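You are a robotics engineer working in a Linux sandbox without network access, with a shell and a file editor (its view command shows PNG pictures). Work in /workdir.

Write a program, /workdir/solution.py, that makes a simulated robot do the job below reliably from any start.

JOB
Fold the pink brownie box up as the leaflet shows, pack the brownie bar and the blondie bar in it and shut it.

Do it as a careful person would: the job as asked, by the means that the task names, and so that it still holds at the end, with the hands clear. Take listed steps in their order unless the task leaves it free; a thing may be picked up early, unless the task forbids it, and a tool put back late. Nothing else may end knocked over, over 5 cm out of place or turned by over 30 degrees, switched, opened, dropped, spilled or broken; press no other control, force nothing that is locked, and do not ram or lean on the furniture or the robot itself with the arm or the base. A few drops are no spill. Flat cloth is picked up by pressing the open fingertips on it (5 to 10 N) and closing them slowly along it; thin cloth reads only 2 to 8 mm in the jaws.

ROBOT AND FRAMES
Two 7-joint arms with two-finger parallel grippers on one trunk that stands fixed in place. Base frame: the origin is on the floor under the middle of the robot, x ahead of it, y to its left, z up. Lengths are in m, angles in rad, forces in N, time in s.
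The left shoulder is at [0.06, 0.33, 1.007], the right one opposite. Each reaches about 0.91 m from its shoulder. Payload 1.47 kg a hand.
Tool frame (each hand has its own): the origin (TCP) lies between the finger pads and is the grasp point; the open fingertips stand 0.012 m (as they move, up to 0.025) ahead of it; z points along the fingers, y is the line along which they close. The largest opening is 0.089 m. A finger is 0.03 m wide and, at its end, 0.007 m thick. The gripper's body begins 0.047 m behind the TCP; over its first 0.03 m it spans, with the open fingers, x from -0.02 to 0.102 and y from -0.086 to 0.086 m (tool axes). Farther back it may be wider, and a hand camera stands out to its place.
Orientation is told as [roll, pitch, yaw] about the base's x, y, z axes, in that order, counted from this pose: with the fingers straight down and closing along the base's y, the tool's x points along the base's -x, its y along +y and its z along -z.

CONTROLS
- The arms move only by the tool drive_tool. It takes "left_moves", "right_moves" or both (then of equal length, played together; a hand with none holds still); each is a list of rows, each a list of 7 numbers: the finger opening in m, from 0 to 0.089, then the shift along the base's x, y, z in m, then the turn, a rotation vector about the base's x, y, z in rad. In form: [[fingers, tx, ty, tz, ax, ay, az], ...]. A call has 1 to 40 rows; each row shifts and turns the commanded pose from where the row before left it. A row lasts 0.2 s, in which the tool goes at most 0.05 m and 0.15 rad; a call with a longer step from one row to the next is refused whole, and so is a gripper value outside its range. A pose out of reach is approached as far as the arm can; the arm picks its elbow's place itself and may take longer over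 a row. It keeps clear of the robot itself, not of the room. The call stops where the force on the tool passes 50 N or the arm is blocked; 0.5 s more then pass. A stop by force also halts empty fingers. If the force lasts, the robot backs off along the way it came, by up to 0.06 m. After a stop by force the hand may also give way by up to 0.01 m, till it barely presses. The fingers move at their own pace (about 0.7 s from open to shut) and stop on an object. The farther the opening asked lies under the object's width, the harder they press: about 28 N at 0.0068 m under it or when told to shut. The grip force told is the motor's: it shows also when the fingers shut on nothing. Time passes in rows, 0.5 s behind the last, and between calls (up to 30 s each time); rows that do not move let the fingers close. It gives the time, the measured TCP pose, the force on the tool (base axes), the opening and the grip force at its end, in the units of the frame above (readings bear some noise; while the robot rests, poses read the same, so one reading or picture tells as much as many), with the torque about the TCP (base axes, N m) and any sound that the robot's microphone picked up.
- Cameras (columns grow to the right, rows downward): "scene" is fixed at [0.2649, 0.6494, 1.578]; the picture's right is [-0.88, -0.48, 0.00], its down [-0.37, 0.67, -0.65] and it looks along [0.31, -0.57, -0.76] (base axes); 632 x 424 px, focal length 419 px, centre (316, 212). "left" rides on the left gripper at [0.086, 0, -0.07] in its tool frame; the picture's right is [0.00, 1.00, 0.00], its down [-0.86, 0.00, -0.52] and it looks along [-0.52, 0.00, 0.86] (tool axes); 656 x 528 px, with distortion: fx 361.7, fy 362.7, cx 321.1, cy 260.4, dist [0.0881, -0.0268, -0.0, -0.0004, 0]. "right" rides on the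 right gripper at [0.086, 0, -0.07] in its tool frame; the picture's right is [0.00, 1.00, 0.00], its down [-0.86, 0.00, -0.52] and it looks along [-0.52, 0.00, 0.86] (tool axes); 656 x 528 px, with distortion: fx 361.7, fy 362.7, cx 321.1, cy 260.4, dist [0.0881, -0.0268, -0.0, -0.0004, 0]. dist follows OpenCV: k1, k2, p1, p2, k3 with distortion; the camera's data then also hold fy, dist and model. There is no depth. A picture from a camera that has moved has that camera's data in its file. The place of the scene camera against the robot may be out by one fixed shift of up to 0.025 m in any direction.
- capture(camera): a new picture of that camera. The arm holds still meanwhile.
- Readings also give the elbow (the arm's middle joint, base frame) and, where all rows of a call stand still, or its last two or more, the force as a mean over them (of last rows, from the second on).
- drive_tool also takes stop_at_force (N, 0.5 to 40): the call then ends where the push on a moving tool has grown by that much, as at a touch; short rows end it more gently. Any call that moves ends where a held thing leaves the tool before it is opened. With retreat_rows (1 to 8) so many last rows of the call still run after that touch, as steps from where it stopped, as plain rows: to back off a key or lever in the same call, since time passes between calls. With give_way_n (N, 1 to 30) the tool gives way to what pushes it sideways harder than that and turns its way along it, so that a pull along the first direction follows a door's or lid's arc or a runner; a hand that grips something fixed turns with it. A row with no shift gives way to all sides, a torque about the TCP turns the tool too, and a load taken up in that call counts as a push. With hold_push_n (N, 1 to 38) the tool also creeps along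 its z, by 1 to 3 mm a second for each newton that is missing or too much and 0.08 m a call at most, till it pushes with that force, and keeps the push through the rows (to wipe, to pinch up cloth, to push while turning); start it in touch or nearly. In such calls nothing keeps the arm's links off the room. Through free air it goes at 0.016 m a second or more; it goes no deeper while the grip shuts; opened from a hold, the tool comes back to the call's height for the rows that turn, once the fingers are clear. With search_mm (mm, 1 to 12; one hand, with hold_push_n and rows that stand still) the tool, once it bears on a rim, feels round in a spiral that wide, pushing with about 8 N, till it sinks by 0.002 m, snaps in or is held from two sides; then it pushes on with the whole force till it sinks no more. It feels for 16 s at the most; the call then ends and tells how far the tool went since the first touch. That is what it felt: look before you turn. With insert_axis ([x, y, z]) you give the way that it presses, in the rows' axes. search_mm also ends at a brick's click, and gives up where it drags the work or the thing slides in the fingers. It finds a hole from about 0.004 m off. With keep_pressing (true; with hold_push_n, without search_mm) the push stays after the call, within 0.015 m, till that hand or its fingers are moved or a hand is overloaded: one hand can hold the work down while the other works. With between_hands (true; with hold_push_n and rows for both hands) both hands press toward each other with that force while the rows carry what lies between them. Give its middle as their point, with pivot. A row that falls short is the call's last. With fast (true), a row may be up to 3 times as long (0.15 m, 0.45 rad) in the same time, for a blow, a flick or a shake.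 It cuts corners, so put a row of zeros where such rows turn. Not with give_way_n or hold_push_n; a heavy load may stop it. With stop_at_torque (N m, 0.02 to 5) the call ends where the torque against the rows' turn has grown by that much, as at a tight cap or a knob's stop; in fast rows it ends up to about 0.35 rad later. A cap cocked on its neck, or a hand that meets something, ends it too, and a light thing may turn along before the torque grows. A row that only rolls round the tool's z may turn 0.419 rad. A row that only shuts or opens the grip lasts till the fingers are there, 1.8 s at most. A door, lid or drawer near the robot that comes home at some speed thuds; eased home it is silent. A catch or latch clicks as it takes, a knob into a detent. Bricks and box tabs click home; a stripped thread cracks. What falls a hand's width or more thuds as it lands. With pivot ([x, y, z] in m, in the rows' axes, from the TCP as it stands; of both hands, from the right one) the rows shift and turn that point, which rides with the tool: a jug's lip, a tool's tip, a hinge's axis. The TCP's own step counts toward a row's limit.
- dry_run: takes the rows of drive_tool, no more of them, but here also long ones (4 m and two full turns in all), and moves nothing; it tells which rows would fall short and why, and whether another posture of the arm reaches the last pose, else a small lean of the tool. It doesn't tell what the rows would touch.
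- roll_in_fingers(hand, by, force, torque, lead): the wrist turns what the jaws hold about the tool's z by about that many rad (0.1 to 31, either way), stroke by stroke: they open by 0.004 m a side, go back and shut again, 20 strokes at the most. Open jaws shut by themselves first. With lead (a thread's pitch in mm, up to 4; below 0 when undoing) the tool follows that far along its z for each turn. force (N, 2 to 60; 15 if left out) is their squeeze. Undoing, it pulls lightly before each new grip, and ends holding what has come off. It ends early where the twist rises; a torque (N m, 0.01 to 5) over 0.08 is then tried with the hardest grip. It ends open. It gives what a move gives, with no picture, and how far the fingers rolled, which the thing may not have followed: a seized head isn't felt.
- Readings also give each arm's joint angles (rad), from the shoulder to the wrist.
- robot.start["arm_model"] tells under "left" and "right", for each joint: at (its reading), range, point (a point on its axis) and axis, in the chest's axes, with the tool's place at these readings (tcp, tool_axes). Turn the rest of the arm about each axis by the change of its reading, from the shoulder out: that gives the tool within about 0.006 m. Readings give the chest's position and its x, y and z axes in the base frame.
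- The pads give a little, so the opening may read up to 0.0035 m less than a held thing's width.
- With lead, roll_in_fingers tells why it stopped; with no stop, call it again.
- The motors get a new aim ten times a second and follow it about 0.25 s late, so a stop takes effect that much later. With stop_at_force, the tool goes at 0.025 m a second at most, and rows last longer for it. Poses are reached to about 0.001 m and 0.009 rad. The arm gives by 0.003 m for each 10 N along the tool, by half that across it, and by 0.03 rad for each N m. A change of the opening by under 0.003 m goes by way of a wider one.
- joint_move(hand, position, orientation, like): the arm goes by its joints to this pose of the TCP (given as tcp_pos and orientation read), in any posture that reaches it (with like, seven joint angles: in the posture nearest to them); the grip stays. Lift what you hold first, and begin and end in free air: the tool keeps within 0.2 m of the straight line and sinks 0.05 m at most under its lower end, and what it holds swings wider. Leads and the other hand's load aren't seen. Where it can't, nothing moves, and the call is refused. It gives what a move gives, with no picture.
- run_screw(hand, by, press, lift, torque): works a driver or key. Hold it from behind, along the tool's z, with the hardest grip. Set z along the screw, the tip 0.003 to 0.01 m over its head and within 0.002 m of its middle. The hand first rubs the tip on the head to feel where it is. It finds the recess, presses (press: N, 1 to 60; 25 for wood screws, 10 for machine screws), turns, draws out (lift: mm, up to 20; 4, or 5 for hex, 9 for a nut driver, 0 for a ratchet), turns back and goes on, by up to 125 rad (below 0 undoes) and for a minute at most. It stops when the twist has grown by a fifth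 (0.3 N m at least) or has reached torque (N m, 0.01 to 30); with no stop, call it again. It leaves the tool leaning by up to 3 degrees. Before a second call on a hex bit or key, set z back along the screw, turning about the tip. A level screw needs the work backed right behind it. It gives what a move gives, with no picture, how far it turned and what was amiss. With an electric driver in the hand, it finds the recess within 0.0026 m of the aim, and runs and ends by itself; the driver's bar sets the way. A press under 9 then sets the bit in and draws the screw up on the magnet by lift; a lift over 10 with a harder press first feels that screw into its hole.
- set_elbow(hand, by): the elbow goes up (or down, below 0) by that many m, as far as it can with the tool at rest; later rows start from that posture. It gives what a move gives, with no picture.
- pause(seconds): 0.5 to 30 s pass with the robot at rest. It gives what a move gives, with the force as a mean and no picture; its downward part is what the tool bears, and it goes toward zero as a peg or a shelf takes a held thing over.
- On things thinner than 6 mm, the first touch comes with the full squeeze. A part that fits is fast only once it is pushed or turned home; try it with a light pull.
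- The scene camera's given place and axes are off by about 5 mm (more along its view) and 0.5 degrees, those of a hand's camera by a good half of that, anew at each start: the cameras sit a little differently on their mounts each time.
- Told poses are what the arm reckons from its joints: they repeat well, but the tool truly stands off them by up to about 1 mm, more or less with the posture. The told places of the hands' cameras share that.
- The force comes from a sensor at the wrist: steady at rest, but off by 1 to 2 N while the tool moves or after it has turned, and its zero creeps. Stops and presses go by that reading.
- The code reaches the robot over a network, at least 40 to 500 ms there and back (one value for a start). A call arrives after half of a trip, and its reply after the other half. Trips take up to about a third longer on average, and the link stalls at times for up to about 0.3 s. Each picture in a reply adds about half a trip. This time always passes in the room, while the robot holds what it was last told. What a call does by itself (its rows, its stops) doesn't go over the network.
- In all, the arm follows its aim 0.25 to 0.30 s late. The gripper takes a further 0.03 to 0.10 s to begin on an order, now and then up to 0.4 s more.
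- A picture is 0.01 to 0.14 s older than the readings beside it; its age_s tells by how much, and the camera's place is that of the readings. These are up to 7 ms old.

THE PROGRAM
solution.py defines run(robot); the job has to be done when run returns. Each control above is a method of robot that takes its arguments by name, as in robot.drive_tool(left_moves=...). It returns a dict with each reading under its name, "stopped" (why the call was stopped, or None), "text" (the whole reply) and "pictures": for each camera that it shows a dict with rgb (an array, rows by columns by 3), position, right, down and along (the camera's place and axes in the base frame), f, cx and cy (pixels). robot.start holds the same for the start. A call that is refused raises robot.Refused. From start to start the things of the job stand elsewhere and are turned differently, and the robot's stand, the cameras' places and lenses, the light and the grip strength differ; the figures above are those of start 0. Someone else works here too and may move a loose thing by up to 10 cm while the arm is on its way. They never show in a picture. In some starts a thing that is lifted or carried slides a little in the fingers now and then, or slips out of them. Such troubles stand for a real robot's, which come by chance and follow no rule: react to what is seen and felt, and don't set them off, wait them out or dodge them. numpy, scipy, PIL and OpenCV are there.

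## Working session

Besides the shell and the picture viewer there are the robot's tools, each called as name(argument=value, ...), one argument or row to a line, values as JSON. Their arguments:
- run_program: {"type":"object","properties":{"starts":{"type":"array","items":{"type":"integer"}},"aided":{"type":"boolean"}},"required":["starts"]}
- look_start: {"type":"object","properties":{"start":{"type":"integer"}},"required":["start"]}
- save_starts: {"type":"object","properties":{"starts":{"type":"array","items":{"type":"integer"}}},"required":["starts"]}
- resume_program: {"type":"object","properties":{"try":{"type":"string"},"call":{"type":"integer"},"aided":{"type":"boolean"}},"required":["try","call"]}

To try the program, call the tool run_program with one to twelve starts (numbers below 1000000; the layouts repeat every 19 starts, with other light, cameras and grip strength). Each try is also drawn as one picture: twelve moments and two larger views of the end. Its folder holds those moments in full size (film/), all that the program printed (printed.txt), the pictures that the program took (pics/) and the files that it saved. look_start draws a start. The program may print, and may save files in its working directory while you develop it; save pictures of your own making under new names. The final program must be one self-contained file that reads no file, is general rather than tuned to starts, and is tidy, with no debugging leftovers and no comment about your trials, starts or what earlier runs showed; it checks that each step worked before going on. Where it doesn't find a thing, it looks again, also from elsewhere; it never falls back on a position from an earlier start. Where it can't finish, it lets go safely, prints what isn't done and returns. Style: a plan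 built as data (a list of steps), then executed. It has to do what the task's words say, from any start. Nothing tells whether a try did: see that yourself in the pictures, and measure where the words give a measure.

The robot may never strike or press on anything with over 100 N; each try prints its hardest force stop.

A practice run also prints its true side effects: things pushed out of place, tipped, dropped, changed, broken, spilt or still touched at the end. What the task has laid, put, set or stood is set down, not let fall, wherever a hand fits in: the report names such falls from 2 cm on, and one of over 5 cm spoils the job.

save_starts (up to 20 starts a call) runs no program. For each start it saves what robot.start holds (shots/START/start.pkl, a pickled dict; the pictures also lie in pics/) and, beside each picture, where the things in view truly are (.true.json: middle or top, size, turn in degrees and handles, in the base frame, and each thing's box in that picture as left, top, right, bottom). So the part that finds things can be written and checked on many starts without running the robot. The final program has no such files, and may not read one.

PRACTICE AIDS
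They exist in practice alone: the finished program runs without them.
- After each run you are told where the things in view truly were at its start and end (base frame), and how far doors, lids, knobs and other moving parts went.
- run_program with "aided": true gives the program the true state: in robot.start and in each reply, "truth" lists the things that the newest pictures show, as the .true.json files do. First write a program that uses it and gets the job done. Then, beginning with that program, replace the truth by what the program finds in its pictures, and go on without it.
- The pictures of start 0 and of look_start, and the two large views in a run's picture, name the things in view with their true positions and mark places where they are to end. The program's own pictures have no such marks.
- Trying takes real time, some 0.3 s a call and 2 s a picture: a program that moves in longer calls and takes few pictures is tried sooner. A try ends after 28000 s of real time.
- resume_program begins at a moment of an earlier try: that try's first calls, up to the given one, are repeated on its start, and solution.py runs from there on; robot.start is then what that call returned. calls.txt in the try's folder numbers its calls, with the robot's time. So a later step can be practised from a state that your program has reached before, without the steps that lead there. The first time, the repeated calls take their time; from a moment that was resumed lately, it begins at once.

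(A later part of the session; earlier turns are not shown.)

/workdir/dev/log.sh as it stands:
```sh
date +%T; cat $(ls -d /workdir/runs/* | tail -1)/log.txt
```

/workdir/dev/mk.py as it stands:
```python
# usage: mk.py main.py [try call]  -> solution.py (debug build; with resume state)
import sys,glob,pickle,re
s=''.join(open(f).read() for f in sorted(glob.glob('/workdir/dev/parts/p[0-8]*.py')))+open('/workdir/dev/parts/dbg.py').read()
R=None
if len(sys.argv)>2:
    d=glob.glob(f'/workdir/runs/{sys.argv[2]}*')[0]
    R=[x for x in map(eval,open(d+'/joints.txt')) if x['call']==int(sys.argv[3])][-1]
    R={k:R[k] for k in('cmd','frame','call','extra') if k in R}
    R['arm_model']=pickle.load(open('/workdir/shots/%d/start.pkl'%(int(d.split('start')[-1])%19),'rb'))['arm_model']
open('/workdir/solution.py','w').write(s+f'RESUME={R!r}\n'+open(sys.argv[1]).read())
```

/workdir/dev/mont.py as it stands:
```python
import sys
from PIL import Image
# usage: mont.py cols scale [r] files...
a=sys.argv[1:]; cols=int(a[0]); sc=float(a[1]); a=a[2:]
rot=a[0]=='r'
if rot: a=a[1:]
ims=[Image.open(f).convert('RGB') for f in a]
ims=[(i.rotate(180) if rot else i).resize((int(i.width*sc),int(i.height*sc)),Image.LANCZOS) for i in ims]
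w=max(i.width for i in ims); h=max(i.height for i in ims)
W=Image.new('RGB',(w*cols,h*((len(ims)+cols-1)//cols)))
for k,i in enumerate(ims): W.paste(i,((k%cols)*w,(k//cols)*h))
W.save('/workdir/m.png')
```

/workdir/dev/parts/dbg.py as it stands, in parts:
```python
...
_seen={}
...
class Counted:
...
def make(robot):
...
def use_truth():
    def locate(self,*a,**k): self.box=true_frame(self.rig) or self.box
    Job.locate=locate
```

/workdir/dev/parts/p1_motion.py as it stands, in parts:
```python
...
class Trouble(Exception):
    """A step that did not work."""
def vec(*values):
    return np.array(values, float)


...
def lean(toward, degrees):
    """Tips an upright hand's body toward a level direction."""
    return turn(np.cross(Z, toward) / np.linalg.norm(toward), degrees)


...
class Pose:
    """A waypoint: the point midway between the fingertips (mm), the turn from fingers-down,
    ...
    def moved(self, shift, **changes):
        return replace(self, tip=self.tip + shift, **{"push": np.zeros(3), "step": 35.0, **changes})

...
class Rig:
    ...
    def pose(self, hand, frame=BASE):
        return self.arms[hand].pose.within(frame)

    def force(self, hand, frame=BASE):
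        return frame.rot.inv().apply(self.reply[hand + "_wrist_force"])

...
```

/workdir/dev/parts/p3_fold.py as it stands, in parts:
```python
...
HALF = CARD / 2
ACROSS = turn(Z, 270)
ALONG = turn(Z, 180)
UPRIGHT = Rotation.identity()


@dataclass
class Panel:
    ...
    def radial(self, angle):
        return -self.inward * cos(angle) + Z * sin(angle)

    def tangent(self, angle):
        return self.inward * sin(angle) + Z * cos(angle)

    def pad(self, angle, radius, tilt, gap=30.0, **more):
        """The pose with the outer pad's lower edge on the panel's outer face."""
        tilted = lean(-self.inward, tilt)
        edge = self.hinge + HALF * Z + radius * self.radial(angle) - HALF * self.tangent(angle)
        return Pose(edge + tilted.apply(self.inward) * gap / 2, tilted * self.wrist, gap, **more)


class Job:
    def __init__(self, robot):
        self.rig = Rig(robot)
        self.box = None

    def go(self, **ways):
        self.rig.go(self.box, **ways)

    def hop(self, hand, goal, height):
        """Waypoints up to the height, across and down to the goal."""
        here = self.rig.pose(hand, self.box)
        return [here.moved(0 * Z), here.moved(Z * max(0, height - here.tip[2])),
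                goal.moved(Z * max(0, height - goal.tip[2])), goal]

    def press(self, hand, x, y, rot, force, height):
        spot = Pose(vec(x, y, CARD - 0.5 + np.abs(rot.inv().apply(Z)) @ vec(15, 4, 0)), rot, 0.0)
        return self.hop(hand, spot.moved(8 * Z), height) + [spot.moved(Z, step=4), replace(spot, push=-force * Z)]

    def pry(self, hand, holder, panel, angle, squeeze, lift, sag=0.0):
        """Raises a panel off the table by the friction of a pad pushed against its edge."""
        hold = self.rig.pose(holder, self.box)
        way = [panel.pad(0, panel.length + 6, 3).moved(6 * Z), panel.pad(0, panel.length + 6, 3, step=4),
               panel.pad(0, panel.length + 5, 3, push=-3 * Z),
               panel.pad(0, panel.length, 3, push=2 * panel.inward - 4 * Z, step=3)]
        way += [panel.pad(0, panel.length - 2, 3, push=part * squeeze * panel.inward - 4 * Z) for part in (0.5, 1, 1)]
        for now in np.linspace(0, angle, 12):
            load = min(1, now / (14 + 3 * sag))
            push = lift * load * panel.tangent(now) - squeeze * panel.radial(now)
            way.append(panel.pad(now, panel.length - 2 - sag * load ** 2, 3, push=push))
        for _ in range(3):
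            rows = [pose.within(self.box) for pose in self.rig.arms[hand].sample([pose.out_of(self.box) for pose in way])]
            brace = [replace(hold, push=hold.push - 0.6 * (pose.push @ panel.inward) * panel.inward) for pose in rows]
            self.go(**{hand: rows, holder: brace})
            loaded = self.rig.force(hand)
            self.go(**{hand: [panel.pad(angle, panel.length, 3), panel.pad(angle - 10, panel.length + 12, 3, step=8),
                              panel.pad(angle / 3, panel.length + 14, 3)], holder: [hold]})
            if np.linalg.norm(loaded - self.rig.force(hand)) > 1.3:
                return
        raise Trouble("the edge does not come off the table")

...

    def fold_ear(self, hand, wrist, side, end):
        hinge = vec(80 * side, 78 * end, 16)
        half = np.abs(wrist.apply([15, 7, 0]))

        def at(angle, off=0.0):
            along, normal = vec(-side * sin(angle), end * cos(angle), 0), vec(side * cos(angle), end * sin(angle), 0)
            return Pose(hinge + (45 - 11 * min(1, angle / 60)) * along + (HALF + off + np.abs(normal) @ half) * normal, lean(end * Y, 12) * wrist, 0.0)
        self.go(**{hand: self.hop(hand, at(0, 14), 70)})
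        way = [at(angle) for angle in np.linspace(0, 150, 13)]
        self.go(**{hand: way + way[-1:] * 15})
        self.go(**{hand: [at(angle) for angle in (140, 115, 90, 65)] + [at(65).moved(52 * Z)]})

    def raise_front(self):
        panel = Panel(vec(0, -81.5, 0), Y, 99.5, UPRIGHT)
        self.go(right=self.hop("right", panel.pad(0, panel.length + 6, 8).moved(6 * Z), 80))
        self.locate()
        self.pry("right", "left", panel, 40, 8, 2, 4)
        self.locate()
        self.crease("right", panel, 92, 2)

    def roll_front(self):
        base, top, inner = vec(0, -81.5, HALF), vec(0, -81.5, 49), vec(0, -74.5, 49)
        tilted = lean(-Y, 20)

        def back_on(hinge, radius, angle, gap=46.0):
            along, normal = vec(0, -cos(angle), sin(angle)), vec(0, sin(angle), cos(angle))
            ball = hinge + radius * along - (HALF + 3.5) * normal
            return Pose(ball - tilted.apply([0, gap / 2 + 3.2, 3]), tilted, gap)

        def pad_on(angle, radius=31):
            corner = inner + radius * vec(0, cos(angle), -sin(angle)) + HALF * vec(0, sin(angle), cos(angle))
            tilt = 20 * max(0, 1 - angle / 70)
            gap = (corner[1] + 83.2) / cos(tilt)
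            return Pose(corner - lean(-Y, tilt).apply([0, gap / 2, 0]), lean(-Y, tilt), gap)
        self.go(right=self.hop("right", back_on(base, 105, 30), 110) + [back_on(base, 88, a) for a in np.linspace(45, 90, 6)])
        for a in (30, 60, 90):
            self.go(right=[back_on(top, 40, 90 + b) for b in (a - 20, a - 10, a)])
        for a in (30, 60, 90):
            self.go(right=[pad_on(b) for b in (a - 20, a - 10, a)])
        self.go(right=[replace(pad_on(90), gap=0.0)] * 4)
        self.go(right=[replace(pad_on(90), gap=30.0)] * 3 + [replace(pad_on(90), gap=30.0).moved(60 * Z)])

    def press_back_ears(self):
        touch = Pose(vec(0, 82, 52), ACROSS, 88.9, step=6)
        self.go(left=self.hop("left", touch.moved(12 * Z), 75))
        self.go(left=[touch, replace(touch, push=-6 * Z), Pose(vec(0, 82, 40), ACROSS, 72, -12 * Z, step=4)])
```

resume_program(
  try="019_start7",
  call=28,
  aided=true,
)

```text
start 7: the program crashed; ended at 133 s after 7 calls; force stops 0; side effects: bake box is still touched; picture: runs/022_start7/film.png
truly, at the start (base frame, m): pink brownie box middle [0.491, 0.127, 0.785], turned -8.0 degrees; brownie bar middle [0.466, -0.186, 0.8], turned 94.0 degrees; pink brownie box inside top [0.492, 0.129, 0.787], turned -8.0 degrees; blondie bar middle [0.376, -0.192, 0.8], turned 94.0 degrees; serving slab middle [0.421, -0.189, 0.787], turned 94.0 degrees; pink brownie box left side middle [0.392, 0.14, 0.785], turned to -0.0 degrees (shut 90.0, open 0.0); pink brownie box left front ear middle [0.377, 0.034, 0.785], turned to -0.0 degrees (shut 90.0, open 0.0); pink brownie box left back ear middle [0.406, 0.245, 0.785], turned to 0.0 degrees (shut 90.0, open 0.0); pink brownie box inner wall middle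 [0.47, -0.032, 0.785], turned to 0.0 degrees (shut 90.0, open 0.0); pink brownie box front wall middle [0.477, 0.022, 0.785], turned to -0.0 degrees (shut 90.0, open 0.0); pink brownie box wall top middle [0.474, -0.005, 0.785], turned to -0.0 degrees (shut 90.0, open 0.0); pink brownie box back wall middle [0.506, 0.232, 0.785], turned to -0.0 degrees (shut 90.0, open 0.0); pink brownie box left lid wing middle [0.43, 0.346, 0.785], turned to 0.0 degrees (shut 90.0, open 0.0); pink brownie box right side middle [0.591, 0.113, 0.785], turned to -0.0 degrees (shut 90.0, open 0.0); pink brownie box right front ear middle [0.577, 0.007, 0.785], turned to -0.0 degrees (shut 90.0, open 0.0); pink brownie box lid middle [0.519, 0.331, 0.785], turned to 0.0 degrees (shut 90.0, open 0.0)
truly, at the end (base frame, m): pink brownie box middle [0.491, 0.127, 0.785], turned -7.0 degrees; brownie bar middle [0.466, -0.186, 0.8], turned 94.0 degrees; pink brownie box inside top [0.491, 0.129, 0.787], turned -7.0 degrees; blondie bar middle [0.376, -0.192, 0.8], turned 94.0 degrees; pink brownie box inner wall middle [0.471, -0.031, 0.789], turned to -1.2 degrees (shut 90.0, open 0.0); pink brownie box wall top middle [0.474, -0.005, 0.786], turned to 7.7 degrees (shut 90.0, open 0.0); pink brownie box left back ear middle [0.444, 0.215, 0.815], turned to 84.5 degrees (shut 90.0, open 0.0); pink brownie box back wall middle [0.504, 0.232, 0.785], turned to 0.3 degrees (shut 90.0, open 0.0); pink brownie box right back ear middle [0.558, 0.201, 0.815], turned to 83.2 degrees (shut 90.0, open 0.0); pink brownie box front wall middle [0.478, 0.022, 0.785], turned to -0.0 degrees (shut 90.0, open 0.0); pink brownie box left side middle [0.408, 0.138, 0.808], turned to 74.2 degrees (shut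 90.0, open 0.0); pink brownie box right side middle [0.573, 0.117, 0.808], turned to 74.1 degrees (shut 90.0, open 0.0); pink brownie box right front ear middle [0.535, 0.04, 0.816], turned to 83.4 degrees (shut 90.0, open 0.0); pink brownie box left front ear middle [0.426, 0.053, 0.816], turned to 82.5 degrees (shut 90.0, open 0.0); serving slab middle [0.421, -0.189, 0.787], turned 94.0 degrees; pink brownie box lid middle [0.517, 0.332, 0.785], turned to -0.3 degrees (shut 90.0, open 0.0)
truly, parts that move: pink brownie box left side turns from 90 (shut) to 0 (open) degrees: -0 at the start, -0 to 74.2 on the way, 74.2 at the end; pink brownie box left front ear turns from 90 (shut) to 0 (open) degrees: -0 at the start, -0 to 82.5 on the way, 82.5 at the end; pink brownie box left back ear turns from 90 (shut) to 0 (open) degrees: 0 at the start, 0 to 84.5 on the way, 84.5 at the end; pink brownie box inner wall turns from 90 (shut) to 0 (open) degrees: 0 at the start, -1.6 to 0 on the way, -1.2 at the end; pink brownie box front wall turns from 90 (shut) to 0 (open) degrees: -0 at the start, -0 to -0 on the way, -0 at the end; pink brownie box wall top turns from 90 (shut) to 0 (open) degrees: -0 at the start, -0 to 7.7 on the way, 7.7 at the end; pink brownie box back wall turns from 90 (shut) to 0 (open) degrees: -0 at the start, -0 to 0.3 on the way, 0.3 at the end; pink brownie box left lid wing turns from 90 (shut) to 0 (open) degrees: 0 at the start, 0 to 0 on the way, 0 at the end
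Traceback (most recent call last):
  File "solution.py", line 403, in run
    job.raise_front()
    ~~~~~~~~~~~~~~~^^
  File "solution.py", line 315, in raise_front
    self.pry("right", "left", panel, 40, 8, 2, 4)
    ~~~~~~~~^^^^^^^^^^^^^^^^^^^^^^^^^^^^^^^^^^^^^
  File "solution.py", line 277, in pry
    raise Trouble("the edge does not come off the table")
<run_path>.Trouble: the edge does not come off the table
```

```bash
sh /workdir/dev/log.sh
```

```text
23:34:28
112.9 #29 raise_front r[ -0.5 -171.6 7.9]g30 F[-0.2 0.2 0.3] lF[-4.9 -2.3 22. ] box[0. 0.]0.0 LS=74 RS=74 LFE=82 RFE=83 LBE=84 RBE=83
117.8 #30 pry l[-0.3 34.4 6.3]g0 F[-4.9 1.6 21.4] r[ -0.2 -135.4 61. ]g30 F[ 0.2 -0.2 0. ] box[0. 0.]0.0 WT=6 IW=-2
119.4 #31 pry l[-0.4 34.4 6.4]g0 F[-5.3 -2. 22.1] r[ 0.5 -177. 27.2]g30 F[ 0.2 -0.1 0.3] box[0. 0.]0.0
125.1 #32 pry l[-0.3 34.5 6.3]g0 F[-5.4 1. 21.7] r[ -0.6 -135.6 60.8]g30 F[-0. 0.1 0.1] box[0. 0.]0.0
126.7 #33 pry l[-0.4 34.5 6.4]g0 F[-5.3 -2.1 22.2] r[ -0.2 -177.2 26.9]g30 F[ 0.2 -0.1 0.2] box[0. 0.]0.0
131.6 #34 pry l[-0.3 34.5 6.3]g0 F[-5.2 0.9 22.1] r[ -1.3 -135.2 61. ]g30 F[ 0.1 -0.2 0.1] box[0. 0.]0.0
133.4 #35 pry l[-0.4 34.6 6.4]g0 F[-5.4 -2.7 21.8] r[ -0.7 -177. 26.7]g30 F[ 0. -0.1 0.1] box[0. 0.]0.0
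```

```bash
cd /workdir; cat > dev/main.py <<'E'
def run(robot):
    use_truth(); job=make(robot); job.locate()
    panel = Panel(vec(0, -81.5, 0), Y, 99.5, UPRIGHT); squeeze=8; lift=2; sag=4; angle=40
    way = [panel.pad(0, panel.length + 6, 3).moved(6 * Z), panel.pad(0, panel.length + 6, 3, step=4),
           panel.pad(0, panel.length + 5, 3, push=-3 * Z),
           panel.pad(0, panel.length, 3, push=2 * panel.inward - 4 * Z, step=3)]
    way += [panel.pad(0, panel.length - 2, 3, push=part * squeeze * panel.inward - 4 * Z) for part in (0.5, 1, 1)]
    job.go(right=way)
    for now in np.linspace(0, angle, 12):
        load = min(1, now / (14 + 3 * sag))
        push = lift * load * panel.tangent(now) - squeeze * panel.radial(now)
        _seen.update(FW=-9,WT=-9,IW=-9)
        job.go(right=[panel.pad(now, panel.length - 2 - sag * load ** 2, 3, push=push)])
        if 3<now<26: job.rig.robot.capture(camera='right')
E
python3 dev/mk.py dev/main.py 019 28
```

```text
(no output)
```

resume_program(
  try="019_start7",
  call=28,
  aided=true,
)

```text
start 7: the program ran to its end; ended at 126 s after 21 calls; force stops 0; side effects: bake box is still touched; picture: runs/023_start7/film.png
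truly, at the start (base frame, m): pink brownie box middle [0.491, 0.127, 0.785], turned -8.0 degrees; brownie bar middle [0.466, -0.186, 0.8], turned 94.0 degrees; pink brownie box inside top [0.492, 0.129, 0.787], turned -8.0 degrees; blondie bar middle [0.376, -0.192, 0.8], turned 94.0 degrees; serving slab middle [0.421, -0.189, 0.787], turned 94.0 degrees; pink brownie box left side middle [0.392, 0.14, 0.785], turned to -0.0 degrees (shut 90.0, open 0.0); pink brownie box left front ear middle [0.377, 0.034, 0.785], turned to -0.0 degrees (shut 90.0, open 0.0); pink brownie box left back ear middle [0.406, 0.245, 0.785], turned to 0.0 degrees (shut 90.0, open 0.0); pink brownie box inner wall middle [0.47, -0.032, 0.785], turned to 0.0 degrees (shut 90.0, open 0.0); pink brownie box front wall middle [0.477, 0.022, 0.785], turned to -0.0 degrees (shut 90.0, open 0.0); pink brownie box wall top middle [0.474, -0.005, 0.785], turned to -0.0 degrees (shut 90.0, open 0.0); pink brownie box back wall middle [0.506, 0.232, 0.785], turned to -0.0 degrees (shut 90.0, open 0.0); pink brownie box left lid wing middle [0.43, 0.346, 0.785], turned to 0.0 degrees (shut 90.0, open 0.0); pink brownie box right side middle [0.591, 0.113, 0.785], turned to -0.0 degrees (shut 90.0, open 0.0); pink brownie box right front ear middle [0.577, 0.007, 0.785], turned to -0.0 degrees (shut 90.0, open 0.0); pink brownie box lid middle [0.519, 0.331, 0.785], turned to 0.0 degrees (shut 90.0, open 0.0)
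truly, at the end (base frame, m): pink brownie box middle [0.492, 0.13, 0.785], turned -7.0 degrees; brownie bar middle [0.466, -0.186, 0.8], turned 94.0 degrees; pink brownie box inside top [0.492, 0.132, 0.787], turned -7.0 degrees; blondie bar middle [0.376, -0.192, 0.8], turned 94.0 degrees; pink brownie box left back ear middle [0.445, 0.217, 0.815], turned to 84.5 degrees (shut 90.0, open 0.0); pink brownie box right back ear middle [0.559, 0.203, 0.815], turned to 83.1 degrees (shut 90.0, open 0.0); pink brownie box back wall middle [0.505, 0.235, 0.785], turned to 0.2 degrees (shut 90.0, open 0.0); pink brownie box wall top middle [0.475, -0.002, 0.785], turned to 2.0 degrees (shut 90.0, open 0.0); pink brownie box inner wall middle [0.471, -0.029, 0.785], turned to -1.6 degrees (shut 90.0, open 0.0); pink brownie box left side middle [0.409, 0.14, 0.808], turned to 74.2 degrees (shut 90.0, open 0.0); pink brownie box front wall middle [0.478, 0.025, 0.785], turned to -0.0 degrees (shut 90.0, open 0.0); pink brownie box right side middle [0.574, 0.119, 0.808], turned to 74.1 degrees (shut 90.0, open 0.0); pink brownie box left front ear middle [0.426, 0.056, 0.816], turned to 82.5 degrees (shut 90.0, open 0.0); pink brownie box right front ear middle [0.536, 0.042, 0.816], turned to 83.4 degrees (shut 90.0, open 0.0); pink brownie box lid middle [0.518, 0.334, 0.785], turned to -0.2 degrees (shut 90.0, open 0.0); pink brownie box left lid wing middle [0.429, 0.349, 0.785], turned to 0.0 degrees (shut 90.0, open 0.0)
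truly, parts that move: pink brownie box left side turns from 90 (shut) to 0 (open) degrees: -0 at the start, -0 to 74.2 on the way, 74.2 at the end; pink brownie box left front ear turns from 90 (shut) to 0 (open) degrees: -0 at the start, -0 to 82.5 on the way, 82.5 at the end; pink brownie box left back ear turns from 90 (shut) to 0 (open) degrees: 0 at the start, 0 to 84.5 on the way, 84.5 at the end; pink brownie box inner wall turns from 90 (shut) to 0 (open) degrees: 0 at the start, -1.6 to 14.1 on the way, -1.6 at the end; pink brownie box front wall turns from 90 (shut) to 0 (open) degrees: -0 at the start, -0 to 16.2 on the way, -0 at the end; pink brownie box wall top turns from 90 (shut) to 0 (open) degrees: -0 at the start, -0 to 18.1 on the way, 2 at the end; pink brownie box back wall turns from 90 (shut) to 0 (open) degrees: -0 at the start, -0 to 0.2 on the way, 0.2 at the end; pink brownie box left lid wing turns from 90 (shut) to 0 (open) degrees: 0 at the start, 0 to 0 on the way, 0 at the end
```

```bash
sh /workdir/dev/log.sh; cd /workdir; python3 - <<'E'
import glob,cv2,numpy as np
f=sorted(glob.glob(sorted(glob.glob('runs/*'))[-1]+'/pics/*right.png'))
cv2.imwrite('m.png',np.hstack([cv2.resize(cv2.imread(x)[250:450,220:300],None,fx=2.3,fy=2.3,interpolation=cv2.INTER_CUBIC) for x in f]))
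E
```

```text
23:36:08
113.1 #29 run r[ 0.7 -166.6 0.5]g32 F[ -1. -11. 4.6] lF[-4.8 -1.9 21.6] box[0. 0.]0.0 LS=74 RS=74 LFE=82 RFE=83 LBE=84 RBE=83
114.0 #30 run r[ 1.1 -166.1 0.6]g32 F[ -1.1 -10.7 1.5] lF[-5.2 -1.3 22. ] box[-0.1 0.6]-0.0 FW=-0 WT=-0 IW=0
116.3 #32 run r[ 0.7 -163.8 8.6]g31 F[ 1.8 -6.6 0.2] lF[-9.5 0.7 25.1] box[0.1 2.6]-0.2 FW=2 WT=2 IW=2
117.3 #34 run r[ 0.7 -162.7 14. ]g31 F[ 1. -6.5 0.5] lF[-9.3 0.9 25. ] box[0.3 2.7]-0.2 FW=4 WT=4 IW=4
118.3 #36 run r[ 0.8 -161.2 20.2]g31 F[ 1.9 -6.3 0.5] lF[-9.3 0.7 25. ] box[0.3 2.7]-0.2 FW=5 WT=6 IW=6
119.2 #38 run r[ 0.6 -159.4 26.4]g31 F[ 1.8 -5.6 0.3] lF[-9.1 0.8 24.9] box[0.2 2.9]-0.4 FW=8 WT=8 IW=7
120.2 #40 run r[ 0.6 -157.2 31.6]g31 F[ 1.8 -6.8 1.3] lF[-9.1 0.9 24.8] box[0.2 2.9]-0.4 FW=8 WT=10 IW=10
121.2 #42 run r[ 0.6 -154.5 37.5]g31 F[ 2.2 -6.7 1.4] lF[-8.3 1. 24.5] box[0.2 2.9]-0.4 FW=10 WT=12 IW=11
122.2 #44 run r[ 0.5 -151.4 42.5]g31 F[ 0.8 -6.9 1.7] lF[-7.9 1.1 24.5] box[0.2 2.9]-0.4 FW=12 WT=14 IW=13
123.2 #46 run r[ 0.3 -148.3 47.4]g31 F[ 0.9 -6.2 1.6] lF[-8.1 1.1 24.7] box[0.2 2.9]-0.4 FW=15 WT=15 IW=14
124.0 #47 run r[ 0.6 -144.9 52.3]g31 F[ 1.4 -5.7 2.1] lF[-8. 0.7 24.9] box[0.2 2.9]-0.4 FW=16 WT=18 IW=14
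125.0 #48 run r[ -1.3 -138.4 57.4]g30 F[-0. 0.1 0.2] lF[-7.7 1. 24.4] box[0.2 2.9]-0.4 FW=-0 WT=2 IW=-2
125.8 #49 run r[ -1.4 -136.1 61.8]g30 F[ 0. -0.1 -0.1] lF[-7.9 0.7 24.6] box[0.2 2.9]-0.4 FW=-0 WT=2 IW=-2
```

View /workdir/m.png

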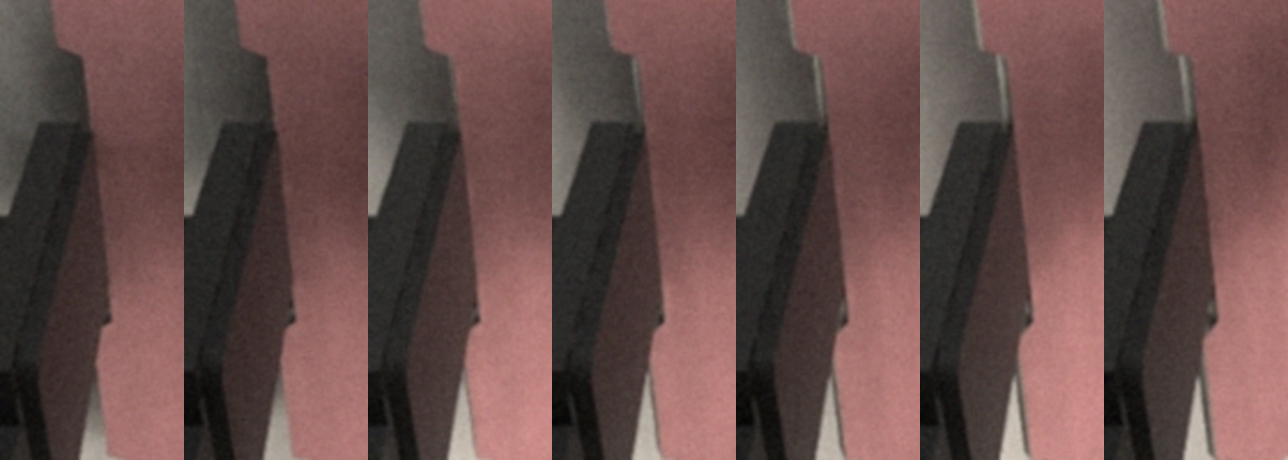

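```bash
cd /workdir; python3 - <<'E'
s=open('dev/parts/p3_fold.py').read()
a=s.index('    def pad('); b=s.index('class Job')
s=s[:a]+'''    def pad(self, angle, beyond, drop, tilt, squeeze, lift, gap=30.0):
        """The pose with the outer pad against the free edge, its tip dropped below that edge."""
        tilted = lean(-self.inward, tilt)
        edge = self.hinge + HALF * Z + (self.length + beyond) * self.radial(angle) - HALF * self.tangent(angle)
        corner = edge - drop * self.radial(max(angle, 90 - tilt))
        return Pose(corner + tilted.apply(self.inward) * gap / 2, tilted * self.wrist, gap,
                    lift * self.tangent(angle) - squeeze * self.radial(angle))

    def stroke(self, stations):
        """One pose per row through the stations, each given as the arguments of pad."""
        stations, poses = np.array(stations, float), [self.pad(*stations[0])]
        for last, goal in zip(stations, stations[1:]):
            count = max(1, int(np.ceil(np.max(np.abs(goal - last) / vec(6, 5, 5, 6, 7, 7)))))
            poses += [self.pad(*station) for station in np.linspace(last, goal, count + 1)[1:]]
        return poses


def touch_edge(squeeze):
    return [(0, 6, -6, 8, 0, 0), (0, 6, 0, 8, 0, 0), (0, 5, 0, 8, 0, -3), (0, 0, 0, 8, 2, -3),
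            (0, -2, 0, 8, squeeze, -3), (0, -2, 0, 8, squeeze, -3), (0, -2, 0, 8, squeeze, 0)]


'''+s[b:]
a=s.index('    def pry('); b=s.index('    def fold_ear(')
s=s[:a]+'''    def stroke(self, hand, panel, stations):
        """Runs a stroke while the other hand braces the card against it; gives the force at its end."""
        hold, poses = self.rig.pose(OTHER[hand], self.box), panel.stroke(stations)
        brace = [replace(hold, push=hold.push[2] * Z - 0.6 * (pose.push @ panel.inward) * panel.inward) for pose in poses]
        self.go(**{hand: poses, OTHER[hand]: brace})
        return self.rig.force(hand)

    def pry(self, hand, panel):
        """Raises a short panel off the table by the friction of a pad pushed against its edge."""
        for _ in range(3):
            loaded = self.stroke(hand, panel, touch_edge(14) + [(14, -2, 0, 8, 14, 4.3), (60, -2, 0, 8, 14, 4.3)])
            free = self.stroke(hand, panel, [(60, 0, 0, 8, 0, 0), (50, 10, 0, 8, 0, 0), (22, 12, 0, 8, 0, 0)])
            if np.linalg.norm(loaded - free) > 2:
                return
        raise Trouble("the edge does not come off the table")

    def crease(self, hand, panel, angle, seconds):
        """Bends a half-raised panel past upright and holds it there, so that it stays up."""
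        self.stroke(hand, panel, [(22, 10, 9, 8, 0, 0), (22, 0, 9, 8, 0, 0), (40, -1, 9, 8, 3, 3), (70, 0, 9, 8, 0, 4)]
                    + [(angle, 0, 9, 5, 0, 4)] * int(1 + seconds * 5))
        self.go(**{hand: [panel.pad(now, 0, 9, 5, 0, 0) for now in np.linspace(angle - 15, angle * 0.4, 6)]})

    def fold_side(self, side):
        panel = Panel(vec(76 * side, 22, 0), -side * X, 46, lean(Y, 0) * ACROSS)
        self.go(right=self.press("right", -35 * side, -22, lean(-Y, 30), 28, 20),
                left=self.hop("left", panel.pad(*touch_edge(0)[0]), 70))
        self.locate()
        self.pry("left", panel)
        self.locate()
        self.crease("left", panel, 135, 6)

'''+s[b:]
a=s.index('    def raise_front('); b=s.index('    def roll_front(')
s=s[:a]+'''    def raise_front(self):
        panel = Panel(vec(0, -81.5, 0), Y, 99.5, UPRIGHT)
        self.go(right=self.hop("right", panel.pad(*touch_edge(0)[0]), 80))
        self.locate()
        self.stroke("right", panel, touch_edge(7) + [(6, -2, 0, 8, 7, 0.4), (17, -3, 0, 8, 7, 1), (2, -2, 0, 8, 7, 0), (2, 6, 0, 8, 0, 0)])
        self.stroke("right", panel, touch_edge(5) + [(15, -3, 2, 25, 5, 1), (40, -3, 9, 25, 0, 2)])
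        self.stroke("right", panel, [(45, -3, 9, 25, 0, 2), (55, -2, 9, 20, 0, 2), (75, -2, 9, 8, 0, 2)] + [(94, -2, 9, 8, 0, 2)] * 8)
        self.go(right=[panel.pad(now, 0, 9, 8, 0, 0) for now in np.linspace(80, 35, 4)])

'''+s[b:]
s=s.replace("UPRIGHT = Rotation.identity()\n",'UPRIGHT = Rotation.identity()\nOTHER = {"left": "right", "right": "left"}\n')
open('dev/parts/p3_fold.py','w').write(s)
E
python3 dev/mk.py dev/main.py 019 28
```

```text
(no output)
```

resume_program(
  try="019_start7",
  call=28,
  aided=true,
)

```text
start 7: the program crashed; ended at 111 s after 0 calls; force stops 0; side effects: bake box is still touched; picture: runs/024_start7/film.png
truly, at the start (base frame, m): pink brownie box middle [0.491, 0.127, 0.785], turned -8.0 degrees; brownie bar middle [0.466, -0.186, 0.8], turned 94.0 degrees; pink brownie box inside top [0.492, 0.129, 0.787], turned -8.0 degrees; blondie bar middle [0.376, -0.192, 0.8], turned 94.0 degrees; serving slab middle [0.421, -0.189, 0.787], turned 94.0 degrees; pink brownie box left side middle [0.392, 0.14, 0.785], turned to -0.0 degrees (shut 90.0, open 0.0); pink brownie box left front ear middle [0.377, 0.034, 0.785], turned to -0.0 degrees (shut 90.0, open 0.0); pink brownie box left back ear middle [0.406, 0.245, 0.785], turned to 0.0 degrees (shut 90.0, open 0.0); pink brownie box inner wall middle [0.47, -0.032, 0.785], turned to 0.0 degrees (shut 90.0, open 0.0); pink brownie box front wall middle [0.477, 0.022, 0.785], turned to -0.0 degrees (shut 90.0, open 0.0); pink brownie box wall top middle [0.474, -0.005, 0.785], turned to -0.0 degrees (shut 90.0, open 0.0); pink brownie box back wall middle [0.506, 0.232, 0.785], turned to -0.0 degrees (shut 90.0, open 0.0); pink brownie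 box left lid wing middle [0.43, 0.346, 0.785], turned to 0.0 degrees (shut 90.0, open 0.0); pink brownie box right side middle [0.591, 0.113, 0.785], turned to -0.0 degrees (shut 90.0, open 0.0); pink brownie box right front ear middle [0.577, 0.007, 0.785], turned to -0.0 degrees (shut 90.0, open 0.0); pink brownie box lid middle [0.519, 0.331, 0.785], turned to 0.0 degrees (shut 90.0, open 0.0)
truly, at the end (base frame, m): pink brownie box middle [0.491, 0.127, 0.785], turned -7.0 degrees; brownie bar middle [0.466, -0.186, 0.8], turned 94.0 degrees; pink brownie box inside top [0.491, 0.129, 0.787], turned -7.0 degrees; blondie bar middle [0.376, -0.192, 0.8], turned 94.0 degrees; pink brownie box inner wall middle [0.471, -0.032, 0.785], turned to -0.0 degrees (shut 90.0, open 0.0); pink brownie box wall top middle [0.474, -0.005, 0.785], turned to -0.0 degrees (shut 90.0, open 0.0); pink brownie box left back ear middle [0.444, 0.215, 0.815], turned to 84.5 degrees (shut 90.0, open 0.0); pink brownie box back wall middle [0.504, 0.232, 0.785], turned to 0.2 degrees (shut 90.0, open 0.0); pink brownie box right back ear middle [0.558, 0.201, 0.815], turned to 83.2 degrees (shut 90.0, open 0.0); pink brownie box front wall middle [0.478, 0.022, 0.785], turned to 0.0 degrees (shut 90.0, open 0.0); pink brownie box left side middle [0.408, 0.138, 0.808], turned to 74.2 degrees (shut 90.0, open 0.0); pink brownie box right side middle [0.573, 0.117, 0.808], turned to 74.1 degrees (shut 90.0, open 0.0); pink brownie box right front ear middle [0.535, 0.039, 0.816], turned to 83.4 degrees (shut 90.0, open 0.0); pink brownie box left front ear middle [0.426, 0.053, 0.816], turned to 82.5 degrees (shut 90.0, open 0.0); serving slab middle [0.421, -0.189, 0.787], turned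 94.0 degrees; pink brownie box lid middle [0.517, 0.332, 0.785], turned to -0.2 degrees (shut 90.0, open 0.0)
truly, parts that move: pink brownie box left side turns from 90 (shut) to 0 (open) degrees: -0 at the start, -0 to 74.2 on the way, 74.2 at the end; pink brownie box left front ear turns from 90 (shut) to 0 (open) degrees: -0 at the start, -0 to 82.5 on the way, 82.5 at the end; pink brownie box left back ear turns from 90 (shut) to 0 (open) degrees: 0 at the start, 0 to 84.5 on the way, 84.5 at the end; pink brownie box inner wall turns from 90 (shut) to 0 (open) degrees: 0 at the start, 0 to 0 on the way, -0 at the end; pink brownie box front wall turns from 90 (shut) to 0 (open) degrees: -0 at the start, -0 to -0 on the way, 0 at the end; pink brownie box wall top turns from 90 (shut) to 0 (open) degrees: -0 at the start, -0 to -0 on the way, -0 at the end; pink brownie box back wall turns from 90 (shut) to 0 (open) degrees: -0 at the start, -0 to 0.2 on the way, 0.2 at the end; pink brownie box left lid wing turns from 90 (shut) to 0 (open) degrees: 0 at the start, 0 to 0 on the way, 0 at the end
Traceback (most recent call last):
  File "solution.py", line 410, in run
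    way = [panel.pad(0, panel.length + 6, 3).moved(6 * Z), panel.pad(0, panel.length + 6, 3, step=4),
           ~~~~~~~~~^^^^^^^^^^^^^^^^^^^^^^^^
TypeError: Panel.pad() missing 3 required positional arguments: 'tilt', 'squeeze', and 'lift'
```

```bash
sh /workdir/dev/log.sh
```

```text
23:37:34cat: /workdir/runs/024_start7/log.txt: No such file or directory
```

```bash
cd /workdir; cat > dev/main.py <<'E'
def run(robot):
    use_truth(); job=make(robot); job.locate()
    job.raise_front()
    job.locate()
    job.press_back_ears()
    job.locate()
    job.roll_front()
    job.rig.robot.capture(camera='left')
    job.rig.robot.capture(camera='right')
E
python3 dev/mk.py dev/main.py 019 28
```

```text
(no output)
```

resume_program(
  try="019_start7",
  call=28,
  aided=true,
)

```text
start 7: the program ran to its end; ended at 148 s after 19 calls; force stops 0; side effects: bake box right back ear is still touched; bake box left back ear is still touched; picture: runs/025_start7/film.png
truly, at the start (base frame, m): pink brownie box middle [0.491, 0.127, 0.785], turned -8.0 degrees; brownie bar middle [0.466, -0.186, 0.8], turned 94.0 degrees; pink brownie box inside top [0.492, 0.129, 0.787], turned -8.0 degrees; blondie bar middle [0.376, -0.192, 0.8], turned 94.0 degrees; serving slab middle [0.421, -0.189, 0.787], turned 94.0 degrees; pink brownie box left side middle [0.392, 0.14, 0.785], turned to -0.0 degrees (shut 90.0, open 0.0); pink brownie box left front ear middle [0.377, 0.034, 0.785], turned to -0.0 degrees (shut 90.0, open 0.0); pink brownie box left back ear middle [0.406, 0.245, 0.785], turned to 0.0 degrees (shut 90.0, open 0.0); pink brownie box inner wall middle [0.47, -0.032, 0.785], turned to 0.0 degrees (shut 90.0, open 0.0);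 pink brownie box front wall middle [0.477, 0.022, 0.785], turned to -0.0 degrees (shut 90.0, open 0.0); pink brownie box wall top middle [0.474, -0.005, 0.785], turned to -0.0 degrees (shut 90.0, open 0.0); pink brownie box back wall middle [0.506, 0.232, 0.785], turned to -0.0 degrees (shut 90.0, open 0.0); pink brownie box left lid wing middle [0.43, 0.346, 0.785], turned to 0.0 degrees (shut 90.0, open 0.0); pink brownie box right side middle [0.591, 0.113, 0.785], turned to -0.0 degrees (shut 90.0, open 0.0); pink brownie box right front ear middle [0.577, 0.007, 0.785], turned to -0.0 degrees (shut 90.0, open 0.0); pink brownie box lid middle [0.519, 0.331, 0.785], turned to 0.0 degrees (shut 90.0, open 0.0)
truly, at the end (base frame, m): pink brownie box middle [0.49, 0.121, 0.788], turned -7.0 degrees; brownie bar middle [0.466, -0.186, 0.8], turned 94.0 degrees; pink brownie box inside top [0.49, 0.122, 0.79], turned -7.0 degrees; blondie bar middle [0.376, -0.192, 0.8], turned 94.0 degrees; pink brownie box inner wall middle [0.479, 0.033, 0.851], turned to 31.7 degrees (shut 90.0, open 0.0); pink brownie box left back ear middle [0.452, 0.211, 0.808], turned to 77.4 degrees (shut 90.0, open 0.0); pink brownie box back wall middle [0.504, 0.226, 0.785], turned to 2.3 degrees (shut 90.0, open 0.0); pink brownie box right back ear middle [0.55, 0.198, 0.808], turned to 79.2 degrees (shut 90.0, open 0.0); pink brownie box wall top middle [0.477, 0.013, 0.833], turned to 55.9 degrees (shut 90.0, open 0.0); pink brownie box front wall middle [0.478, 0.026, 0.811], turned to 51.7 degrees (shut 90.0, open 0.0); pink brownie box right front ear middle [0.527, 0.038, 0.814], turned to 88.6 degrees (shut 90.0, open 0.0); pink brownie box left front ear middle [0.434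, 0.049, 0.814], turned to 88.5 degrees (shut 90.0, open 0.0); pink brownie box left side middle [0.415, 0.131, 0.812], turned to 91.8 degrees (shut 90.0, open 0.0); pink brownie box right side middle [0.566, 0.112, 0.812], turned to 91.8 degrees (shut 90.0, open 0.0); pink brownie box lid middle [0.516, 0.325, 0.785], turned to -0.0 degrees (shut 90.0, open 0.0); pink brownie box left lid wing middle [0.427, 0.34, 0.785], turned to 0.0 degrees (shut 90.0, open 0.0)
truly, parts that move: pink brownie box left side turns from 90 (shut) to 0 (open) degrees: -0 at the start, -0 to 91.9 on the way, 91.8 at the end; pink brownie box left front ear turns from 90 (shut) to 0 (open) degrees: -0 at the start, -0 to 90 on the way, 88.5 at the end; pink brownie box left back ear turns from 90 (shut) to 0 (open) degrees: 0 at the start, 0 to 87 on the way, 77.4 at the end; pink brownie box inner wall turns from 90 (shut) to 0 (open) degrees: 0 at the start, 0 to 61.3 on the way, 31.7 at the end; pink brownie box front wall turns from 90 (shut) to 0 (open) degrees: -0 at the start, -0 to 90.6 on the way, 51.7 at the end; pink brownie box wall top turns from 90 (shut) to 0 (open) degrees: -0 at the start, -0 to 98.5 on the way, 55.9 at the end; pink brownie box back wall turns from 90 (shut) to 0 (open) degrees: -0 at the start, -0 to 2.6 on the way, 2.3 at the end; pink brownie box left lid wing turns from 90 (shut) to 0 (open) degrees: 0 at the start, 0 to 0 on the way, 0 at the end
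```

```bash
sh /workdir/dev/log.sh
```

```text
23:39:30
112.9 #29 raise_front r[ -0.2 -172.7 7.8]g30 F[-0.1 0.3 0.3] lF[-4.9 -2.4 21.8] box[0. 0.]0.0 LS=74 RS=74 LFE=82 RFE=83 LBE=84 RBE=83
116.8 #30 stroke l[-0.4 34.4 6.4]g0 F[-5.4 -2.2 21.9] r[ 0.7 -171.8 5.9]g30 F[-0.6 0.4 0.1] box[0. 0.]0.0
120.6 #31 stroke l[-0.3 34.5 6.3]g0 F[-6.7 -1.5 22. ] r[ 0.9 -139.5 61. ]g30 F[-0.1 -3.1 0.3] box[0. 0.]0.0 FW=29 WT=12 IW=11
124.9 #32 stroke l[-0.3 34.5 6.3]g0 F[-6.9 -1.4 22.2] r[ 0.3 -61.7 92. ]g30 F[-0.7 -1.3 0.4] box[0. 0.]0.0 LFE=89 RFE=89 FW=88 WT=7 IW=6
126.5 #33 raise_front r[ -0. -147.8 50.2]g30 F[ 0. -0.2 -0.1] lF[-6.9 -1.2 22.3] box[0. 0.]0.0 LFE=82 RFE=83 FW=44 WT=1 IW=1
129.1 #34 press_back_ears l[-0.4 81.9 64. ]g88 F[-4.7 -2.9 0. ] box[0. 0.]0.0
131.6 #35 press_back_ears l[-0.7 81.3 37.9]g74 F[-5.2 -3.1 5.6] box[0. 0.]0.0 LS=92 RS=92 LFE=88 RFE=88
135.0 #36 roll_front r[ 0.8 -110.7 77.3]g46 F[-0.2 -1.1 0. ] lF[-5.4 -2.1 6. ] box[-0. 0.2]-0.0 tilt2 FW=88 WT=4 IW=3 BW=2
136.2 #37 roll_front r[ 1.4 -90.2 74.8]g46 F[-0.5 -2.7 1.1] lF[-5.2 -2.2 5.9] box[0.1 0.6]0.2 tilt3 LFE=90 RFE=90 LBE=86 RBE=86 FW=90 WT=14 IW=12
137.5 #38 roll_front r[ 1.6 -73.8 62.6]g47 F[ 0.1 -3. 1.9] lF[-5.3 -2.7 5.8] box[0.5 2.7]0.2 WT=31 BW=0
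138.7 #39 roll_front r[ 1.9 -63.4 45.7]g48 F[ 0.3 -0.5 5. ] lF[-5.2 -2.6 5.7] box[0.4 2.9]0.4 WT=66
140.0 #40 roll_front r[ 1.7 -63.1 38.2]g40 F[-0.3 -1.7 9.6] lF[-5. -2.6 5.9] box[0.4 2.9]0.4 WT=70 IW=40
142.6 #42 roll_front r[ 0.9 -69.3 25.3]g25 F[1.2 2.4 4.7] lF[-6.3 -2.7 8.3] box[0.6 1.9]0.4 WT=98 IW=46
143.8 #43 roll_front r[ 0.3 -73.2 23.6]g19 F[0.8 5.5 7.1] lF[-5.2 -2.5 7.3] box[-0.1 1. ]0.0 LBE=85 FW=89 IW=61
145.3 #44 roll_front r[ 0.3 -73.4 23.6]g18 F[0.3 4.5 9.1] lF[-5. -2.5 7.2] box[-0.1 0.8]0.2
147.9 #45 roll_front r[ -0.2 -78.7 78.1]g30 F[-0.1 0.1 -0.1] lF[-5.5 -3.3 6.4] box[-0. -6.4]-0.2 tilt2 LBE=77 RBE=79 FW=52 WT=56 IW=32 BW=2
```

```bash
cd /workdir; python3 - <<'E'
s=open('dev/parts/p3_fold.py').read()
a=s.index('        for a in (30, 60, 90):\n            self.go(right=[back_on'); b=s.index('    def press_back_ears')
s=s[:a]+'''        self.go(right=[back_on(top, 42, 90 + b) for b in range(10, 91, 10)])
        self.go(right=[pad_on(b, 35 + b / 9) for b in range(10, 61, 10)])
        pinch = Pose(vec(0, -78, 10), UPRIGHT, 10.0)
        self.go(right=[Pose(vec(0, -83 + gap / 2, 10), UPRIGHT, gap) for gap in (28, 23, 18)])
        self.go(right=[Pose(vec(0, -83 + gap / 2, 10), UPRIGHT, gap) for gap in (14, 10)])
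        self.go(right=[replace(pinch, gap=0.0)])
        self.go(right=[replace(pinch, gap=24.0), replace(pinch, gap=24.0).moved(60 * Z)])

'''+s[b:]
open('dev/parts/p3_fold.py','w').write(s)
E
cat > dev/main.py <<'E'
def run(robot):
    use_truth(); job=make(robot); job.locate()
    for z,g,f in ((54,88.9,0),(52,88.9,3),(50,85,4),(48,81,4),(46,77,5),(44,77,6),(44,77,12),(44,77,20),(44,77,30)):
        job.go(left=[Pose(vec(0,82,z),ACROSS,g,-f*Z,step=4)])
    job.rig.robot.capture(camera='left')
    job.locate()
    job.roll_front()
    job.rig.robot.capture(camera='right')
E
python3 dev/mk.py dev/main.py 025 34
```

```text
(no output)
```

resume_program(
  try="025_start7",
  call=34,
  aided=true,
)

```text
start 7: the program ran to its end; ended at 157 s after 19 calls; force stops 0; side effects: bake box front is still touched; bake box inner is still touched; bake box right back ear is still touched; bake box left back ear is still touched; picture: runs/026_start7/film.png
truly, at the start (base frame, m): pink brownie box middle [0.491, 0.127, 0.785], turned -8.0 degrees; brownie bar middle [0.466, -0.186, 0.8], turned 94.0 degrees; pink brownie box inside top [0.492, 0.129, 0.787], turned -8.0 degrees; blondie bar middle [0.376, -0.192, 0.8], turned 94.0 degrees; serving slab middle [0.421, -0.189, 0.787], turned 94.0 degrees; pink brownie box left side middle [0.392, 0.14, 0.785], turned to -0.0 degrees (shut 90.0, open 0.0); pink brownie box left front ear middle [0.377, 0.034, 0.785], turned to -0.0 degrees (shut 90.0, open 0.0); pink brownie box left back ear middle [0.406, 0.245, 0.785], turned to 0.0 degrees (shut 90.0, open 0.0); pink brownie box inner wall middle [0.47, -0.032, 0.785], turned to 0.0 degrees (shut 90.0, open 0.0); pink brownie box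 front wall middle [0.477, 0.022, 0.785], turned to -0.0 degrees (shut 90.0, open 0.0); pink brownie box wall top middle [0.474, -0.005, 0.785], turned to -0.0 degrees (shut 90.0, open 0.0); pink brownie box back wall middle [0.506, 0.232, 0.785], turned to -0.0 degrees (shut 90.0, open 0.0); pink brownie box left lid wing middle [0.43, 0.346, 0.785], turned to 0.0 degrees (shut 90.0, open 0.0); pink brownie box right side middle [0.591, 0.113, 0.785], turned to -0.0 degrees (shut 90.0, open 0.0); pink brownie box right front ear middle [0.577, 0.007, 0.785], turned to -0.0 degrees (shut 90.0, open 0.0); pink brownie box lid middle [0.519, 0.331, 0.785], turned to 0.0 degrees (shut 90.0, open 0.0)
truly, at the end (base frame, m): pink brownie box middle [0.492, 0.115, 0.801], turned -8.0 degrees; brownie bar middle [0.466, -0.186, 0.8], turned 94.0 degrees; pink brownie box inside top [0.492, 0.117, 0.802], turned -8.0 degrees; blondie bar middle [0.376, -0.192, 0.8], turned 94.0 degrees; pink brownie box wall top middle [0.482, 0.042, 0.865], turned to 76.2 degrees (shut 90.0, open 0.0); pink brownie box inner wall middle [0.485, 0.064, 0.851], turned to 46.4 degrees (shut 90.0, open 0.0); pink brownie box front wall middle [0.481, 0.037, 0.84], turned to 82.4 degrees (shut 90.0, open 0.0); pink brownie box left back ear middle [0.455, 0.208, 0.808], turned to 79.1 degrees (shut 90.0, open 0.0); pink brownie box back wall middle [0.506, 0.219, 0.785], turned to 11.1 degrees (shut 90.0, open 0.0); pink brownie box left front ear middle [0.435, 0.05, 0.839], turned to 89.2 degrees (shut 90.0, open 0.0); pink brownie box right front ear middle [0.529, 0.037, 0.839], turned to 89.2 degrees (shut 90.0, open 0.0); pink brownie box right back ear middle [0.553, 0.194, 0.808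], turned to 78.6 degrees (shut 90.0, open 0.0); pink brownie box left side middle [0.417, 0.13, 0.824], turned to 90.4 degrees (shut 90.0, open 0.0); pink brownie box right side middle [0.568, 0.109, 0.824], turned to 90.3 degrees (shut 90.0, open 0.0); pink brownie box lid middle [0.52, 0.318, 0.785], turned to 0.1 degrees (shut 90.0, open 0.0); pink brownie box left lid wing middle [0.431, 0.334, 0.785], turned to 0.0 degrees (shut 90.0, open 0.0)
truly, parts that move: pink brownie box left side turns from 90 (shut) to 0 (open) degrees: -0 at the start, -0 to 92 on the way, 90.4 at the end; pink brownie box left front ear turns from 90 (shut) to 0 (open) degrees: -0 at the start, -0 to 90 on the way, 89.2 at the end; pink brownie box left back ear turns from 90 (shut) to 0 (open) degrees: 0 at the start, 0 to 87.3 on the way, 79.1 at the end; pink brownie box inner wall turns from 90 (shut) to 0 (open) degrees: 0 at the start, 0 to 65.6 on the way, 46.4 at the end; pink brownie box front wall turns from 90 (shut) to 0 (open) degrees: -0 at the start, -0 to 90.5 on the way, 82.4 at the end; pink brownie box wall top turns from 90 (shut) to 0 (open) degrees: -0 at the start, -0 to 97.7 on the way, 76.2 at the end; pink brownie box back wall turns from 90 (shut) to 0 (open) degrees: -0 at the start, -0 to 11.1 on the way, 11.1 at the end; pink brownie box left lid wing turns from 90 (shut) to 0 (open) degrees: 0 at the start, 0 to 0 on the way, 0 at the end
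```

```bash
cd /workdir; sh dev/log.sh; python3 dev/mont.py 2 1 $(ls -d runs/* | tail -1)/pics/*.png
```

```text
23:42:17
130.4 #35 run l[-0.4 81.2 54.6]g88 F[-4.7 -2.9 0.4] box[0. 0.]0.0 LS=74 RS=74 LFE=82 RFE=83 LBE=85 RBE=83 FW=44
131.2 #36 run l[ 0.8 81.5 53.1]g89 F[-5.4 -2.9 4.1] box[0. 0.]0.0 LS=77
132.1 #37 run l[ 0.2 81.2 50.8]g86 F[-5.6 -2.7 4. ] box[0. 0.]0.0 LS=80 RS=80
137.7 #38 run l[-0.1 81.6 48.7]g82 F[-5. -2.9 3.4] box[0. 0.]0.0 LS=84 RS=83
138.5 #39 run l[-0.2 81.7 46.2]g78 F[-5.3 -2.8 4. ] box[0. 0.]0.0 LS=87 RS=86
139.4 #40 run l[-0.1 81.8 44.3]g78 F[-5.3 -2.9 4.5] box[0. 0.]0.0 LS=89 RS=88 LFE=86 RFE=85
140.2 #41 run l[-1.4 81.4 41.5]g78 F[-4.7 -3. 5. ] box[0. 0.]0.0 LS=92 RS=92 LFE=88 RFE=88
141.1 #42 run l[-2.9 81.3 39.5]g80 F[-4.9 -3. 7.2] box[0. 0.]0.0
141.9 #43 run l[-4.2 81.6 36. ]g80 F[-4.9 -2.5 10.9] box[0. 0.]0.0
145.5 #45 roll_front r[ 0.7 -110.1 77.6]g46 F[ 0.8 -1.2 0.1] lF[-6.2 -1.7 9.7] box[-0. 0.2]-0.0 tilt3 RBE=85 FW=87 WT=4 IW=3 BW=3
148.1 #46 roll_front r[ 1.4 -62.1 45.5]g48 F[ 0.4 -0.7 4.5] lF[-6.1 -3.6 8.9] box[-0.1 0.6]-0.0 LFE=90 RFE=90 FW=90 WT=65 IW=12 BW=0
151.9 #48 roll_front r[ 0.8 -67.6 14.2]g31 F[1.2 1.9 2.6] lF[-8. -2.8 13.6] box[0.8 1.9]0.2 LBE=87 RBE=87 WT=98 IW=51
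153.1 #49 roll_front r[ 0.6 -71.7 12.4]g24 F[1.2 4.6 2.8] lF[-7.7 -3.9 12. ] box[1. 0.1]0.0 LBE=85 RBE=85 IW=62
154.2 #50 roll_front r[ 0.5 -75.7 12.1]g22 F[1.1 5.4 2.1] lF[-7.4 -4. 10.8] box[ 1.4 -3.1]-0.4 LBE=80 RBE=80 FW=89 WT=95 IW=65
155.0 #51 roll_front r[ 0.5 -75.8 12.1]g22 F[1.2 4.3 4. ] lF[-7.2 -4. 10.7] box[ 1.4 -3.1]-0.4
157.3 #52 roll_front r[ 0.8 -78.6 69.7]g25 F[ 1.7 -1.2 0. ] lF[-6.1 -3. 9.3] box[ 2.4 -11.6]-0.8 tilt11 RS=90 RBE=79 FW=82 WT=76 IW=46 BW=11
```

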